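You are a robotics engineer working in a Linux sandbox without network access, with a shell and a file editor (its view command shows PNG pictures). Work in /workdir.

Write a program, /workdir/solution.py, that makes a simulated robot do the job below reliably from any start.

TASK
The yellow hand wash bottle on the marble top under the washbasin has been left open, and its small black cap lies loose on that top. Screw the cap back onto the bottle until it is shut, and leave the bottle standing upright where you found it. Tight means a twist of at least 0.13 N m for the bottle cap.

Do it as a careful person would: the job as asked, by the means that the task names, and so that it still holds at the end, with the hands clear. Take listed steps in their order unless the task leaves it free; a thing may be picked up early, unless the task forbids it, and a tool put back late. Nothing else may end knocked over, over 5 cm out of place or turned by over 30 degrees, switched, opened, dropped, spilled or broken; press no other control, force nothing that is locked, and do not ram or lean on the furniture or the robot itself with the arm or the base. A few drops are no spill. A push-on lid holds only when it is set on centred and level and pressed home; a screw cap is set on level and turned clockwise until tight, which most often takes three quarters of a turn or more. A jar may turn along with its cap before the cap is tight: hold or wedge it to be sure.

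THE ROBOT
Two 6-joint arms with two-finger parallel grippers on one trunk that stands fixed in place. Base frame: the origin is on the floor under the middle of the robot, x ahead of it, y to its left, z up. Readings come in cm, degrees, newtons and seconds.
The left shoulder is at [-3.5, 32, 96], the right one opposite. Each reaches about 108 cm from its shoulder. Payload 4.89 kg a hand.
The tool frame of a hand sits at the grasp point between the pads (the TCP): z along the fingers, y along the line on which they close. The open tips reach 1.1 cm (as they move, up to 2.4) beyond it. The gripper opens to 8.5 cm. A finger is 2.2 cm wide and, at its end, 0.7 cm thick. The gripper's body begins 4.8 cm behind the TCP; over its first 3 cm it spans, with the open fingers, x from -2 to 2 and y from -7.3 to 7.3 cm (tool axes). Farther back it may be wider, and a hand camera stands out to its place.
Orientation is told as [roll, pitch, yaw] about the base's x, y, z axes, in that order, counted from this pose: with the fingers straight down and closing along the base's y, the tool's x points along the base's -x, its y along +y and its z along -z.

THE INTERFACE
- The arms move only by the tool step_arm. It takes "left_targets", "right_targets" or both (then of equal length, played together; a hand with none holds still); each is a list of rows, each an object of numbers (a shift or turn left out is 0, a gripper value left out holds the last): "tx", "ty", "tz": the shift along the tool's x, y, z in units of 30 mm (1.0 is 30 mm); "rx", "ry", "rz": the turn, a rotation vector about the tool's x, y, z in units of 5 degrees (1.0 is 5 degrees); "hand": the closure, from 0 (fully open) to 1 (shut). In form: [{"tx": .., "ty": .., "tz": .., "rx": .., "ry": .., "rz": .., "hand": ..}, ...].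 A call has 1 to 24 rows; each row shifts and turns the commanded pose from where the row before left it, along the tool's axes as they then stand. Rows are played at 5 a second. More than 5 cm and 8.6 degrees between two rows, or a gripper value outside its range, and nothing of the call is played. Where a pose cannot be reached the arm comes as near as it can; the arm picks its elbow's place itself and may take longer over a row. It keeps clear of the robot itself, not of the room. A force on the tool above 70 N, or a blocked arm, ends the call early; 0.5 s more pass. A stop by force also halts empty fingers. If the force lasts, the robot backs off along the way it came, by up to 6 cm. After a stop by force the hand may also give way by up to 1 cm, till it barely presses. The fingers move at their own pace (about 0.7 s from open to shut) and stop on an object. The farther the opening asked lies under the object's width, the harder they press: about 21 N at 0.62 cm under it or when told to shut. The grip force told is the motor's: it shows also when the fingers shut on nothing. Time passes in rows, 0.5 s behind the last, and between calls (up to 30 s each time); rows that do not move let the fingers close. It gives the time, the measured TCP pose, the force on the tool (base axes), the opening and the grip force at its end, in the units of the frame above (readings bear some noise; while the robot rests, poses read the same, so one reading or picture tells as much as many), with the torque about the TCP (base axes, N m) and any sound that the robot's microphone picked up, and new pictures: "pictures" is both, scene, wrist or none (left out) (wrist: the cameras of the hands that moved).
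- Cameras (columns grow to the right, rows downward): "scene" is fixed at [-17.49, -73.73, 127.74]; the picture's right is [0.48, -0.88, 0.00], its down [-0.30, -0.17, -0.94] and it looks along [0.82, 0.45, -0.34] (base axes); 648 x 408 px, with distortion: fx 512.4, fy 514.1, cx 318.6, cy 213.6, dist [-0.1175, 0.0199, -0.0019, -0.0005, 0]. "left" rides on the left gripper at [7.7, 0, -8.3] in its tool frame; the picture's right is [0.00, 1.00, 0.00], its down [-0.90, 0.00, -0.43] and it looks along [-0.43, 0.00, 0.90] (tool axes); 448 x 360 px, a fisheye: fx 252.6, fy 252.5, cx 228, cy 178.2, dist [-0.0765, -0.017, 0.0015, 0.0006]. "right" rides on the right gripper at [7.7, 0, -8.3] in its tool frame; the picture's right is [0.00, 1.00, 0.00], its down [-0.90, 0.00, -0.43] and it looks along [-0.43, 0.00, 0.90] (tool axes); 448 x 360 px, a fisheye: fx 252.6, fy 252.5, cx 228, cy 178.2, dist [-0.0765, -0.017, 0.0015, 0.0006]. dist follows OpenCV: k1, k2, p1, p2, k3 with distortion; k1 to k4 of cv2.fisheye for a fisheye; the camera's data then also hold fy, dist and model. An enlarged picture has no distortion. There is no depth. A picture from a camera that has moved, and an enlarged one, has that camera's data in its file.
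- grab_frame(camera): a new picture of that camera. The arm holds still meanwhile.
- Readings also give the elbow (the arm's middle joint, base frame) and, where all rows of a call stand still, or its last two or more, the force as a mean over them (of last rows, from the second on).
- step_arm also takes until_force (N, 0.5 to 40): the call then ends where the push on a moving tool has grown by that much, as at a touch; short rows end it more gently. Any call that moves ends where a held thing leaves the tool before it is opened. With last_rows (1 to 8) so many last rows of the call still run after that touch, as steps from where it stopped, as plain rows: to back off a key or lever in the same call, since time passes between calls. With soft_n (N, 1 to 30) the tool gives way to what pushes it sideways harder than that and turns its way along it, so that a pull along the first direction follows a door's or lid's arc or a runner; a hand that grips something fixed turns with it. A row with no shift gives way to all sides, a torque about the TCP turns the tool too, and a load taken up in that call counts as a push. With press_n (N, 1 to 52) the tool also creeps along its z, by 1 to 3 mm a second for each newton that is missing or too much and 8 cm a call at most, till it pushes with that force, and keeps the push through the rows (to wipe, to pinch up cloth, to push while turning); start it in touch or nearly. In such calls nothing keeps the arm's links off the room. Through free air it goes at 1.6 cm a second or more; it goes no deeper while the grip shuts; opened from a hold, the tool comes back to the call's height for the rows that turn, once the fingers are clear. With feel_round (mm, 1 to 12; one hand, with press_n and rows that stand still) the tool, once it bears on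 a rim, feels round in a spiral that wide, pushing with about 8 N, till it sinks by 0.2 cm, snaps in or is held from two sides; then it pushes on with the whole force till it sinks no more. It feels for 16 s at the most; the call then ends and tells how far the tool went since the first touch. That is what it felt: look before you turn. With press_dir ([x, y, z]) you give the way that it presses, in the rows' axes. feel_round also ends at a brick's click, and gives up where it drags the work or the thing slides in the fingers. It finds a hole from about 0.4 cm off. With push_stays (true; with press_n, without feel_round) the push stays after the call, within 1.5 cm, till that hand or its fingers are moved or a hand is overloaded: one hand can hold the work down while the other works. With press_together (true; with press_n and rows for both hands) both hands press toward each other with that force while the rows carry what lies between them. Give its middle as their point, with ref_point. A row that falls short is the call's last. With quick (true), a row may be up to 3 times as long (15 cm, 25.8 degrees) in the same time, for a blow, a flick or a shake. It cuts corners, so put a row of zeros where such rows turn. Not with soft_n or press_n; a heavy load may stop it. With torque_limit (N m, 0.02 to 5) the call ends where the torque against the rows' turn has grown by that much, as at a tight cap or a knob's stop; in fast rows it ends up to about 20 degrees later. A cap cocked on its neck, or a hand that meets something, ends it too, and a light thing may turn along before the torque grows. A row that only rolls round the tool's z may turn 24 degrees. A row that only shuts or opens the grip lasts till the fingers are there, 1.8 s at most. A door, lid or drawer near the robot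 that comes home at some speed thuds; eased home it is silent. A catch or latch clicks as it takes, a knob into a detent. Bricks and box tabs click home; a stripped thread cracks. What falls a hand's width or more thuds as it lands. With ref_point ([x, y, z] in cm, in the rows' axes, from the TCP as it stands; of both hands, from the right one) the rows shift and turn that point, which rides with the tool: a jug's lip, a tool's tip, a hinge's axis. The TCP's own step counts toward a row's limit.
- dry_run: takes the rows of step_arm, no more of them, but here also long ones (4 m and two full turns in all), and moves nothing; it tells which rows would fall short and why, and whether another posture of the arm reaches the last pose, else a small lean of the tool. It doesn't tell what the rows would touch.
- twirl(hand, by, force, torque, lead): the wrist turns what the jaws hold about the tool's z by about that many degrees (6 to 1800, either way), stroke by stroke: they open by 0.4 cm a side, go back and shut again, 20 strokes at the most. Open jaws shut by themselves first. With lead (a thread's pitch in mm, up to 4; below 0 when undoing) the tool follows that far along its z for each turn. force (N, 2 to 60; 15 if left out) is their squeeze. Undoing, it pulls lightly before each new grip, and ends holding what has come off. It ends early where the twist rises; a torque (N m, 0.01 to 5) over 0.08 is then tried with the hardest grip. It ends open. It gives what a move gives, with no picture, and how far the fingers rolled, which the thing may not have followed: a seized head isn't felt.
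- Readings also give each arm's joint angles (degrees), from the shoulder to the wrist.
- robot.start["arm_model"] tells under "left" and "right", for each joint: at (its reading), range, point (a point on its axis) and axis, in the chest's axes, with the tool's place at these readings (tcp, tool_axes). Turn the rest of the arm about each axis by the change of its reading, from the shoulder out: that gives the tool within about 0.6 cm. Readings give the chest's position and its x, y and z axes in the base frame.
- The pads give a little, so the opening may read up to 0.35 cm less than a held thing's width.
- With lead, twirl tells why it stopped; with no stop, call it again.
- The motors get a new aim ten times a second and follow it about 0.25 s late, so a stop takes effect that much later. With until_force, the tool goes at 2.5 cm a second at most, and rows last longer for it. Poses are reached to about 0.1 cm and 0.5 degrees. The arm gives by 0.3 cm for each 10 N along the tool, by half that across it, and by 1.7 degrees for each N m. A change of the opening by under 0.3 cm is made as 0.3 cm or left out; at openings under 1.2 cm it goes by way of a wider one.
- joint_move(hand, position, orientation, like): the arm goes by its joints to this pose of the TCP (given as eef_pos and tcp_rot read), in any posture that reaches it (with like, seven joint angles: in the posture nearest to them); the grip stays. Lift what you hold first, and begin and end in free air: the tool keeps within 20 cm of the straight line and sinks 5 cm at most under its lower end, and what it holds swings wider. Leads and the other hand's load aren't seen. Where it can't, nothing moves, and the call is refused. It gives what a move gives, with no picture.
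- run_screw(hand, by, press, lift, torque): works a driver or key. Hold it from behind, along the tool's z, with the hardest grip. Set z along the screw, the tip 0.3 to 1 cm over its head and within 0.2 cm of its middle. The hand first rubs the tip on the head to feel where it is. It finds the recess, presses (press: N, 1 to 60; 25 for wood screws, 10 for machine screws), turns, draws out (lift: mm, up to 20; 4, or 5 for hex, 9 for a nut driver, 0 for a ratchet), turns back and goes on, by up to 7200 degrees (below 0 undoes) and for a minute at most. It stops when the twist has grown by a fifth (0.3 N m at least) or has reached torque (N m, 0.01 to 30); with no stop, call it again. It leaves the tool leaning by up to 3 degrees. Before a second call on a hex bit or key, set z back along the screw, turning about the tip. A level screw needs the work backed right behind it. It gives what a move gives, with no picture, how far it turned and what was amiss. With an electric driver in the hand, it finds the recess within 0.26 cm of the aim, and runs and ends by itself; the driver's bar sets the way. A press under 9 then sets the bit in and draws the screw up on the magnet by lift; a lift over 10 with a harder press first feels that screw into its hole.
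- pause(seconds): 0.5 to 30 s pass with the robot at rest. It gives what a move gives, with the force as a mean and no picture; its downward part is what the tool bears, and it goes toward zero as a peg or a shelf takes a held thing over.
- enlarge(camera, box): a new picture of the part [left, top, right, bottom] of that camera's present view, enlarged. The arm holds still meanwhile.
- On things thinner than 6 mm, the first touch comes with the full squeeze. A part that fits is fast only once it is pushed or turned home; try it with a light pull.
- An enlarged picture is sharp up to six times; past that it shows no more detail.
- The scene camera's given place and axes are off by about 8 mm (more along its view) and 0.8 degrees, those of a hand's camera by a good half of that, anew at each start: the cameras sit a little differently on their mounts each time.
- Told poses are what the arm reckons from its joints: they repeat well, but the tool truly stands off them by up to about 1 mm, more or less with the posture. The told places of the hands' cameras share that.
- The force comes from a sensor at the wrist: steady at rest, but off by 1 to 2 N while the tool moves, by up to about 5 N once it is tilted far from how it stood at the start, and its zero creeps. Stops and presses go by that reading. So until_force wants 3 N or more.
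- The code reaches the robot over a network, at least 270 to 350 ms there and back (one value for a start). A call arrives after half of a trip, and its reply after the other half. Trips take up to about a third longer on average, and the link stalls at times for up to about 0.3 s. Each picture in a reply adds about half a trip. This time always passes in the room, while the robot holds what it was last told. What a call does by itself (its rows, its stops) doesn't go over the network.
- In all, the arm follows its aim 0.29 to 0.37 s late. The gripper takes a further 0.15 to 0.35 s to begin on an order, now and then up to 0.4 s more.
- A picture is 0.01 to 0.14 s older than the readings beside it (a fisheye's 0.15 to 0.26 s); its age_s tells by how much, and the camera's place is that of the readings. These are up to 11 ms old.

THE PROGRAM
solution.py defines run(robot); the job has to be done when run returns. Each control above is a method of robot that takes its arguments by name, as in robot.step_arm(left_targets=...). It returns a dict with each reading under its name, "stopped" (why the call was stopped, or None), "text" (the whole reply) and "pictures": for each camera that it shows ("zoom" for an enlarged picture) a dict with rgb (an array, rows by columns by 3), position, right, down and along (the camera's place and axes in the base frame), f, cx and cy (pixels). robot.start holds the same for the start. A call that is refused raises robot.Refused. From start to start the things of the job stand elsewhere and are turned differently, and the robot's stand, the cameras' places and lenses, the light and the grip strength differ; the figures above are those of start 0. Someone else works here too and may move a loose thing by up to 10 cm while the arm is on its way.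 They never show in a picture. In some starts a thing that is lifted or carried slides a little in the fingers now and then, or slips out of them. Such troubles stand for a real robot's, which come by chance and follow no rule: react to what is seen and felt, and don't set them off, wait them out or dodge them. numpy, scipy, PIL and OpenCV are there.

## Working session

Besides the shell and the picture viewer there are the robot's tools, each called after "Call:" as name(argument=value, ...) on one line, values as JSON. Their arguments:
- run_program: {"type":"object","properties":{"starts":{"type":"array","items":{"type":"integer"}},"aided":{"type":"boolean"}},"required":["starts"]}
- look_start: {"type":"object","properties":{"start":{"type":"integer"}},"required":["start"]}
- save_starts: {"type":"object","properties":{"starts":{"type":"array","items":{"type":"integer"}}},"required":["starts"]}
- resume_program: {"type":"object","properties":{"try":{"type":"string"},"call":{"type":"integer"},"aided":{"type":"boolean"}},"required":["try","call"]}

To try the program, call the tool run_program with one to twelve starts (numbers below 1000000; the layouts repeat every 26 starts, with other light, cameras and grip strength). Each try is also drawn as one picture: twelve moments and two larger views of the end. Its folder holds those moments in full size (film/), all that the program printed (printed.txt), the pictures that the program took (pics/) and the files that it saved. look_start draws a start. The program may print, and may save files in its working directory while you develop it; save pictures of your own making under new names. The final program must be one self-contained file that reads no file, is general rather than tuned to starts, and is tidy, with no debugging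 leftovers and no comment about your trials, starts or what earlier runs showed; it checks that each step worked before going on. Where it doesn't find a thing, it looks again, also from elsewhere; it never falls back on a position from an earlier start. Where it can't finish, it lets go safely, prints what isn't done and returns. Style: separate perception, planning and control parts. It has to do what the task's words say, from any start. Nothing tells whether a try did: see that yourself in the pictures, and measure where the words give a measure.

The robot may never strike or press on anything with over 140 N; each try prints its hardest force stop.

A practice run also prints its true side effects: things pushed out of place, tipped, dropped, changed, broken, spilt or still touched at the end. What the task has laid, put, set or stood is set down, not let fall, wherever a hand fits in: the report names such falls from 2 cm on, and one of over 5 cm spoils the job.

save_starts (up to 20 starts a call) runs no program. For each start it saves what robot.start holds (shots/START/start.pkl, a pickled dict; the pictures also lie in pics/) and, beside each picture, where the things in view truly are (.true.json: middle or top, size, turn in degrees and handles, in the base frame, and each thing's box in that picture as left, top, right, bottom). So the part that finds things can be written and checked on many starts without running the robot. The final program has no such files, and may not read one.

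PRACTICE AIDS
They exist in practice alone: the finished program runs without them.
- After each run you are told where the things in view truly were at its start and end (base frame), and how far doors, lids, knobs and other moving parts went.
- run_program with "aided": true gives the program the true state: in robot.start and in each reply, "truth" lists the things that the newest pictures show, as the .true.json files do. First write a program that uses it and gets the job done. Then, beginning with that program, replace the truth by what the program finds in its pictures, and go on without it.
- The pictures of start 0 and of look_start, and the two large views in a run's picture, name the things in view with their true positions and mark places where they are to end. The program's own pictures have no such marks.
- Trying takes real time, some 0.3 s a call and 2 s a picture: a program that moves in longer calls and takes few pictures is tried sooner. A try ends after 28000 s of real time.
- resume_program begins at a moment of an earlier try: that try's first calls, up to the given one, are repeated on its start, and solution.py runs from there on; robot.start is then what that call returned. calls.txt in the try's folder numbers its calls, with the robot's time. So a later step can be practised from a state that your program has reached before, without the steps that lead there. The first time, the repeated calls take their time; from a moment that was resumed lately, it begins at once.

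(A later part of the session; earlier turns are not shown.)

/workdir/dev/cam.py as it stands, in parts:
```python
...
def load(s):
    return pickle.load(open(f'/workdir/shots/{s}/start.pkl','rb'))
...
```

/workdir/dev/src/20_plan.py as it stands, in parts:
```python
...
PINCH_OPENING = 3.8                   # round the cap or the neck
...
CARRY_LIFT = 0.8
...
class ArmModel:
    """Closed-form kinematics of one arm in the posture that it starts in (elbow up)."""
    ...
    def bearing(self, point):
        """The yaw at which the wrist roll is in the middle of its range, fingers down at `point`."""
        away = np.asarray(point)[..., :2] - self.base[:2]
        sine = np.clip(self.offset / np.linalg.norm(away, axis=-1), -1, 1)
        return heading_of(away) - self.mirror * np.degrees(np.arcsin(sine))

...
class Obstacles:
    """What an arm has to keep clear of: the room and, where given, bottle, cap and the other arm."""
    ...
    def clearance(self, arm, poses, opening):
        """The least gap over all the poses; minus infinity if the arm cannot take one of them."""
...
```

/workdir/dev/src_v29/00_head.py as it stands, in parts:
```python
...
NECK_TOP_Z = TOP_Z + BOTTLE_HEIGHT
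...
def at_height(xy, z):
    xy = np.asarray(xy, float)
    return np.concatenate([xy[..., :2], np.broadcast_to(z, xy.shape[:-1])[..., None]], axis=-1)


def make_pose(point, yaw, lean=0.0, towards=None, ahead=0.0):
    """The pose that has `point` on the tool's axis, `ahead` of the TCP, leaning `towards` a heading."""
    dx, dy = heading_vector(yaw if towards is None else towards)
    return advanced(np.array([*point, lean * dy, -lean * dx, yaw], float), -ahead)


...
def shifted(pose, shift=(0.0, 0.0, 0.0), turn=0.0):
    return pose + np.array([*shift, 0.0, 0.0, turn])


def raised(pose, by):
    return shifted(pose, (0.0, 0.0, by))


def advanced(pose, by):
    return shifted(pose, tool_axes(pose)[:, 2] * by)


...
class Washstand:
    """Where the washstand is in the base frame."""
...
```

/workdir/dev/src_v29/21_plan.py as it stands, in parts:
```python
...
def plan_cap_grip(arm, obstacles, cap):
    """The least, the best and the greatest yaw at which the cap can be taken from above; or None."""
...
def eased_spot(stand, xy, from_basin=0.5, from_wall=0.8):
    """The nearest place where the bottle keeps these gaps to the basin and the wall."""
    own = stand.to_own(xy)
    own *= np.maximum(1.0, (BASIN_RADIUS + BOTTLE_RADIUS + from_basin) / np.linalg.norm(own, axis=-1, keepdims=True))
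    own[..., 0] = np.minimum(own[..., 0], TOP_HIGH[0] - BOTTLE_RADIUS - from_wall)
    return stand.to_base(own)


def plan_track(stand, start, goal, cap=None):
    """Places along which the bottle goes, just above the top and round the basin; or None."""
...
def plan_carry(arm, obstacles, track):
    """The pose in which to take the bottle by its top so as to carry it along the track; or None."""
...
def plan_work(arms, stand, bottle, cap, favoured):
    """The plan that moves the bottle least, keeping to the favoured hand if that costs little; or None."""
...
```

View /workdir/dev/a.png

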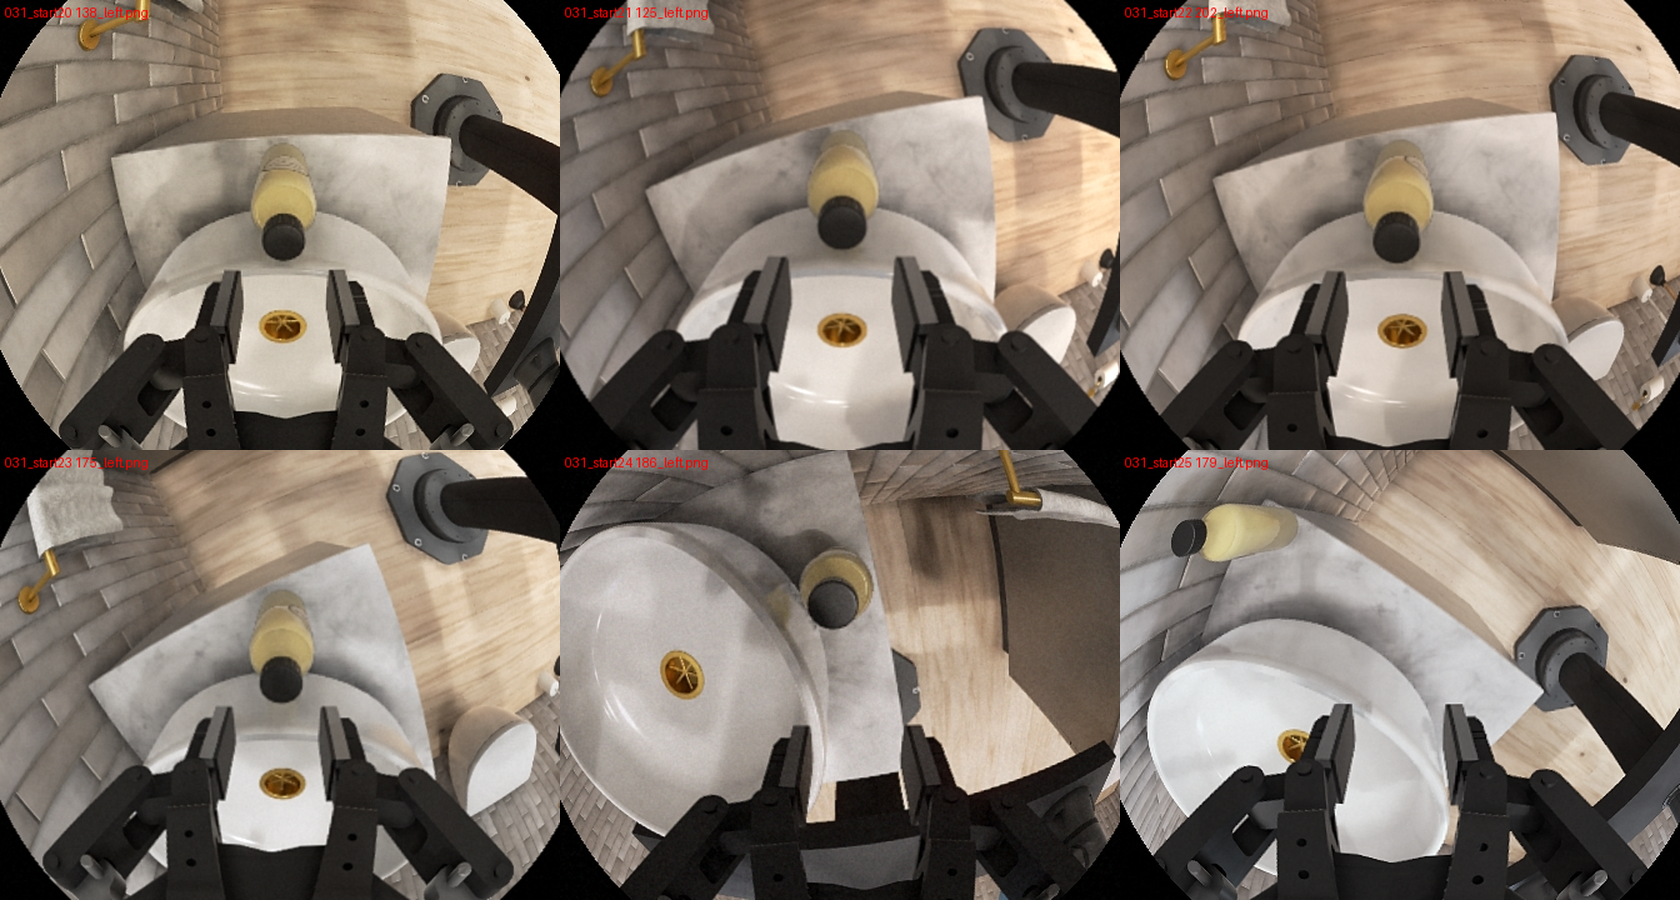

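```bash
cd /workdir; cat > /tmp/q.py <<'E'
exec(open('/workdir/dev/base.py').read())
D=load(1); arms={k:ArmModel(D,k) for k in('left','right')}
st=Washstand(np.array([80.56,14.34]),0.); home=np.array([95.2,-6.2]); spot=np.array([76.8,-6.2]); cap=np.array([65.,-5])
for side,arm in arms.items():
  print(side,'cap grip',plan_cap_grip(arm,Obstacles(st),cap),'base',arm.base)
  for a,b in((home,spot),(spot,eased_spot(st,home))):
    track=plan_track(st,a,b); ob=Obstacles(st)
    print(side,a,b,'bearing',arm.bearing(a).round(1),plan_carry(arm,ob,track))
    yaws=np.arange(-90,91,5.)
    for lean in (0,12,20,28,36,44,52,60):
        row=[]
        for yaw in yaws:
            grip = make_pose([*track[0], NECK_TOP_Z - 0.55], yaw, lean, ahead=1.2)
            along = [shifted(grip, at_height(xy - track[0], CARRY_LIFT)) for xy in track]
            ends = [grip, raised(along[-1], -CARRY_LIFT)]
            poses = np.array(along + [advanced(end, -back) for end in ends for back in (0.0, 2.0, 4.0)])
            g=ob.clearance(arm,poses,PINCH_OPENING); row.append('  . ' if not np.isfinite(g) else '%4.1f'%max(g,-9))
        print('%2d'%lean,' '.join(row))
    print('  ',' '.join('%4d'%y for y in yaws))
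print(plan_work(arms,st,home,cap,None))
E
python /tmp/q.py
```

```text
left cap grip (np.float64(-73.29762871323655), np.float64(-28.297628713236552), np.float64(16.702371286763448)) base [ 6.01 41.98 95.99]
left [95.2 -6.2] [76.8 -6.2] bearing -20.8 [ 94.38  -6.33  93.71   7.05 -43.43   9.22]
 0   .    .    .    .    .    .    .    .    .    .    .    .    .    .    .    .    .    .    .    .    .    .    .    .    .    .    .    .    .    .    .    .    .    .    .    .    . 
12   .    .    .    .    .    .    .    .    .    .    .    .    .    .    .    .    .    .    .    .    .    .    .    .    .    .    .    .    .    .    .    .    .    .    .    .    . 
20   .    .    .    .    .    .    .    .    .    .    .    .    .    .    .    .    .    .    .    .    .    .    .    .    .    .    .    .    .    .    .    .    .    .    .    .    . 
28   .    .    .    .    .    .    .    .    .    .    .    .    .    .    .    .    .    .    .    .    .    .    .    .    .    .    .    .    .    .    .    .    .    .    .    .    . 
36   .    .    .    .    .    .  -3.3 -2.5 -2.4 -2.2 -1.7 -2.0 -2.2 -2.1 -1.8 -1.7 -1.6 -1.6 -1.6   .    .    .    .    .    .    .    .    .    .    .    .    .    .    .    .    .    . 
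44   .    .    .    .  -6.3 -5.4 -4.8 -4.0 -2.9 -1.4 -0.1  0.0 -0.3 -0.3 -0.1  0.1  0.2  0.2  0.2  0.5  1.1   .    .    .    .    .    .    .    .    .    .    .    .    .    .    .    . 
52   .    .  -6.6 -6.6 -6.7 -6.8 -6.3 -5.0 -3.6 -1.7  0.2  0.5  0.5  0.5  0.5  0.5  0.5  0.8  1.0  1.0  1.0  1.1   .    .    .    .    .    .    .    .    .    .    .    .    .    .    . 
60   .    .  -5.0 -5.1 -5.7 -6.4 -6.3 -5.3 -3.6 -1.7 -1.3 -1.3 -1.3 -1.3 -1.3 -1.3 -1.3 -0.5  0.6  0.8  1.0  1.1  1.1   .    .    .    .    .    .    .    .    .    .    .    .    .    . 
    -90  -85  -80  -75  -70  -65  -60  -55  -50  -45  -40  -35  -30  -25  -20  -15  -10   -5    0    5   10   15   20   25   30   35   40   45   50   55   60   65   70   75   80   85   90
left [76.8 -6.2] [95.2 -6.2] bearing -25.2 [ 75.97  -6.27  93.71   3.65 -43.85   4.76]
 0   .    .    .    .    .    .    .    .    .    .    .    .    .    .    .    .    .    .    .    .    .    .    .    .    .    .    .    .    .    .    .    .    .    .    .    .    . 
12   .    .    .    .    .    .    .    .    .    .    .    .    .    .    .    .    .    .    .    .    .    .    .    .    .    .    .    .    .    .    .    .    .    .    .    .    . 
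20   .    .    .    .    .    .    .    .    .    .    .    .    .    .    .    .    .    .    .    .    .    .    .    .    .    .    .    .    .    .    .    .    .    .    .    .    . 
28   .    .    .    .    .    .    .    .    .    .    .    .    .    .    .    .    .    .    .    .    .    .    .    .    .    .    .    .    .    .    .    .    .    .    .    .    . 
36   .    .    .    .    .    .  -3.3 -2.5 -2.4 -2.2 -1.7 -2.0 -2.2 -2.1 -1.8 -1.7 -1.6 -1.6 -1.6   .    .    .    .    .    .    .    .    .    .    .    .    .    .    .    .    .    . 
44   .    .    .    .  -6.3 -5.4 -4.8 -4.0 -2.9 -1.4 -0.1  0.0 -0.3 -0.3 -0.1  0.1  0.2  0.2  0.2  0.5  1.1   .    .    .    .    .    .    .    .    .    .    .    .    .    .    .    . 
52   .    .  -6.6 -6.6 -6.7 -6.8 -6.3 -5.0 -3.6 -1.7  0.2  0.5  0.5  0.5  0.5  0.5  0.5  0.8  1.0  1.0  1.0  1.1   .    .    .    .    .    .    .    .    .    .    .    .    .    .    . 
60   .    .  -5.0 -5.1 -5.7 -6.4 -6.3 -5.3 -3.6 -1.7 -1.3 -1.3 -1.3 -1.3 -1.3 -1.3 -1.3 -0.5  0.6  0.8  1.0  1.1  1.1   .    .    .    .    .    .    .    .    .    .    .    .    .    . 
    -90  -85  -80  -75  -70  -65  -60  -55  -50  -45  -40  -35  -30  -25  -20  -15  -10   -5    0    5   10   15   20   25   30   35   40   45   50   55   60   65   70   75   80   85   90
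right cap grip (np.float64(-23.978523226441517), np.float64(21.021476773558483), np.float64(66.02147677355848)) base [  6.01 -42.02  95.99]
right [95.2 -6.2] [76.8 -6.2] bearing 13.9 [ 94.79  -6.59  93.91  19.4  -20.19  43.87]
 0   .    .    .    .    .    .    .    .    .    .    .    .    .    .    .    .    .    .    .    .    .    .    .    .    .    .    .    .    .    .    .    .    .    .    .    .    . 
12   .    .    .    .    .    .    .    .    .    .    .    .    .    .    .    .    .    .    .    .    .    .    .    .    .    .    .    .    .    .    .    .    .    .    .    .    . 
20   .    .    .    .    .    .    .    .    .    .    .    .    .    .    .    .   1.0  1.1  1.1  1.2  1.3  1.3  1.3  1.3  1.4  1.4  1.4  1.3  1.2  0.8   .    .    .    .    .    .    . 
28   .    .    .    .    .    .    .    .    .    .    .    .   1.0  1.0  1.0  1.0  1.0  1.0  1.1  1.1  1.2  1.3  1.4  1.4  1.5  1.5  1.6  1.6  1.6  1.3  0.9  0.5  0.1   .    .    .    . 
36   .    .    .    .    .    .    .    .    .    .    .   1.1  1.0  1.0  0.9  0.9  0.9  1.0  1.0  1.1  1.1  1.2  1.3  1.4  1.6  1.6  1.7  1.7  1.8  1.7  1.3  0.9  0.4 -0.1 -0.5   .    . 
44   .    .    .    .    .    .    .    .    .    .   0.3  1.1  1.0  1.0  1.0  0.9  0.9  0.9  1.0  1.0  1.1  1.2  1.2  1.3  1.5  1.6  1.7  1.8  1.9  1.8  1.6  1.3  0.8  0.2 -0.4 -0.9   . 
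52   .    .    .    .    .    .    .    .    .  -1.7  0.2  0.5  0.5  0.5  0.5  0.5  0.5  0.8  1.0  1.0  1.0  1.1  1.2  1.3  1.4  1.5  1.6  1.8  1.9  1.8  1.7  1.5  1.1  0.4 -0.2 -0.8 -1.4
60   .    .    .    .    .    .    .    .    .    .    .    .  -1.3 -1.3 -1.3 -1.3 -1.3 -0.5  0.6  1.0  1.0  1.1  1.1  1.2  1.3  1.4  1.5  1.7  1.8  1.9  1.8  1.6  1.3  0.6 -0.1 -0.7 -1.4
    -90  -85  -80  -75  -70  -65  -60  -55  -50  -45  -40  -35  -30  -25  -20  -15  -10   -5    0    5   10   15   20   25   30   35   40   45   50   55   60   65   70   75   80   85   90
right [76.8 -6.2] [95.2 -6.2] bearing 17.1 [ 76.42  -6.61  93.91  20.52 -19.05  47.12]
 0   .    .    .    .    .    .    .    .    .    .    .    .    .    .    .    .    .    .    .    .    .    .    .    .    .    .    .    .    .    .    .    .    .    .    .    .    . 
12   .    .    .    .    .    .    .    .    .    .    .    .    .    .    .    .    .    .    .    .    .    .    .    .    .    .    .    .    .    .    .    .    .    .    .    .    . 
20   .    .    .    .    .    .    .    .    .    .    .    .    .    .    .    .   1.0  1.1  1.1  1.2  1.3  1.3  1.3  1.3  1.4  1.4  1.4  1.3  1.2  0.8   .    .    .    .    .    .    . 
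28   .    .    .    .    .    .    .    .    .    .    .    .   1.0  1.0  1.0  1.0  1.0  1.0  1.1  1.1  1.2  1.3  1.4  1.4  1.5  1.5  1.6  1.6  1.6  1.3  0.9  0.5  0.1   .    .    .    . 
36   .    .    .    .    .    .    .    .    .    .    .   1.1  1.0  1.0  0.9  0.9  0.9  1.0  1.0  1.1  1.1  1.2  1.3  1.4  1.6  1.6  1.7  1.7  1.8  1.7  1.3  0.9  0.4 -0.1 -0.5   .    . 
44   .    .    .    .    .    .    .    .    .    .   0.3  1.1  1.0  1.0  1.0  0.9  0.9  0.9  1.0  1.0  1.1  1.2  1.2  1.3  1.5  1.6  1.7  1.8  1.9  1.8  1.6  1.3  0.8  0.2 -0.4 -0.9   . 
52   .    .    .    .    .    .    .    .    .  -1.7  0.2  0.5  0.5  0.5  0.5  0.5  0.5  0.8  1.0  1.0  1.0  1.1  1.2  1.3  1.4  1.5  1.6  1.8  1.9  1.8  1.7  1.5  1.1  0.4 -0.2 -0.8 -1.4
60   .    .    .    .    .    .    .    .    .    .    .    .  -1.3 -1.3 -1.3 -1.3 -1.3 -0.5  0.6  1.0  1.0  1.1  1.1  1.2  1.3  1.4  1.5  1.7  1.8  1.9  1.8  1.6  1.3  0.6 -0.1 -0.7 -1.4
    -90  -85  -80  -75  -70  -65  -60  -55  -50  -45  -40  -35  -30  -25  -20  -15  -10   -5    0    5   10   15   20   25   30   35   40   45   50   55   60   65   70   75   80   85   90
WorkPlan(capper='left', capping_spot=array([77.56, -6.56]))
```

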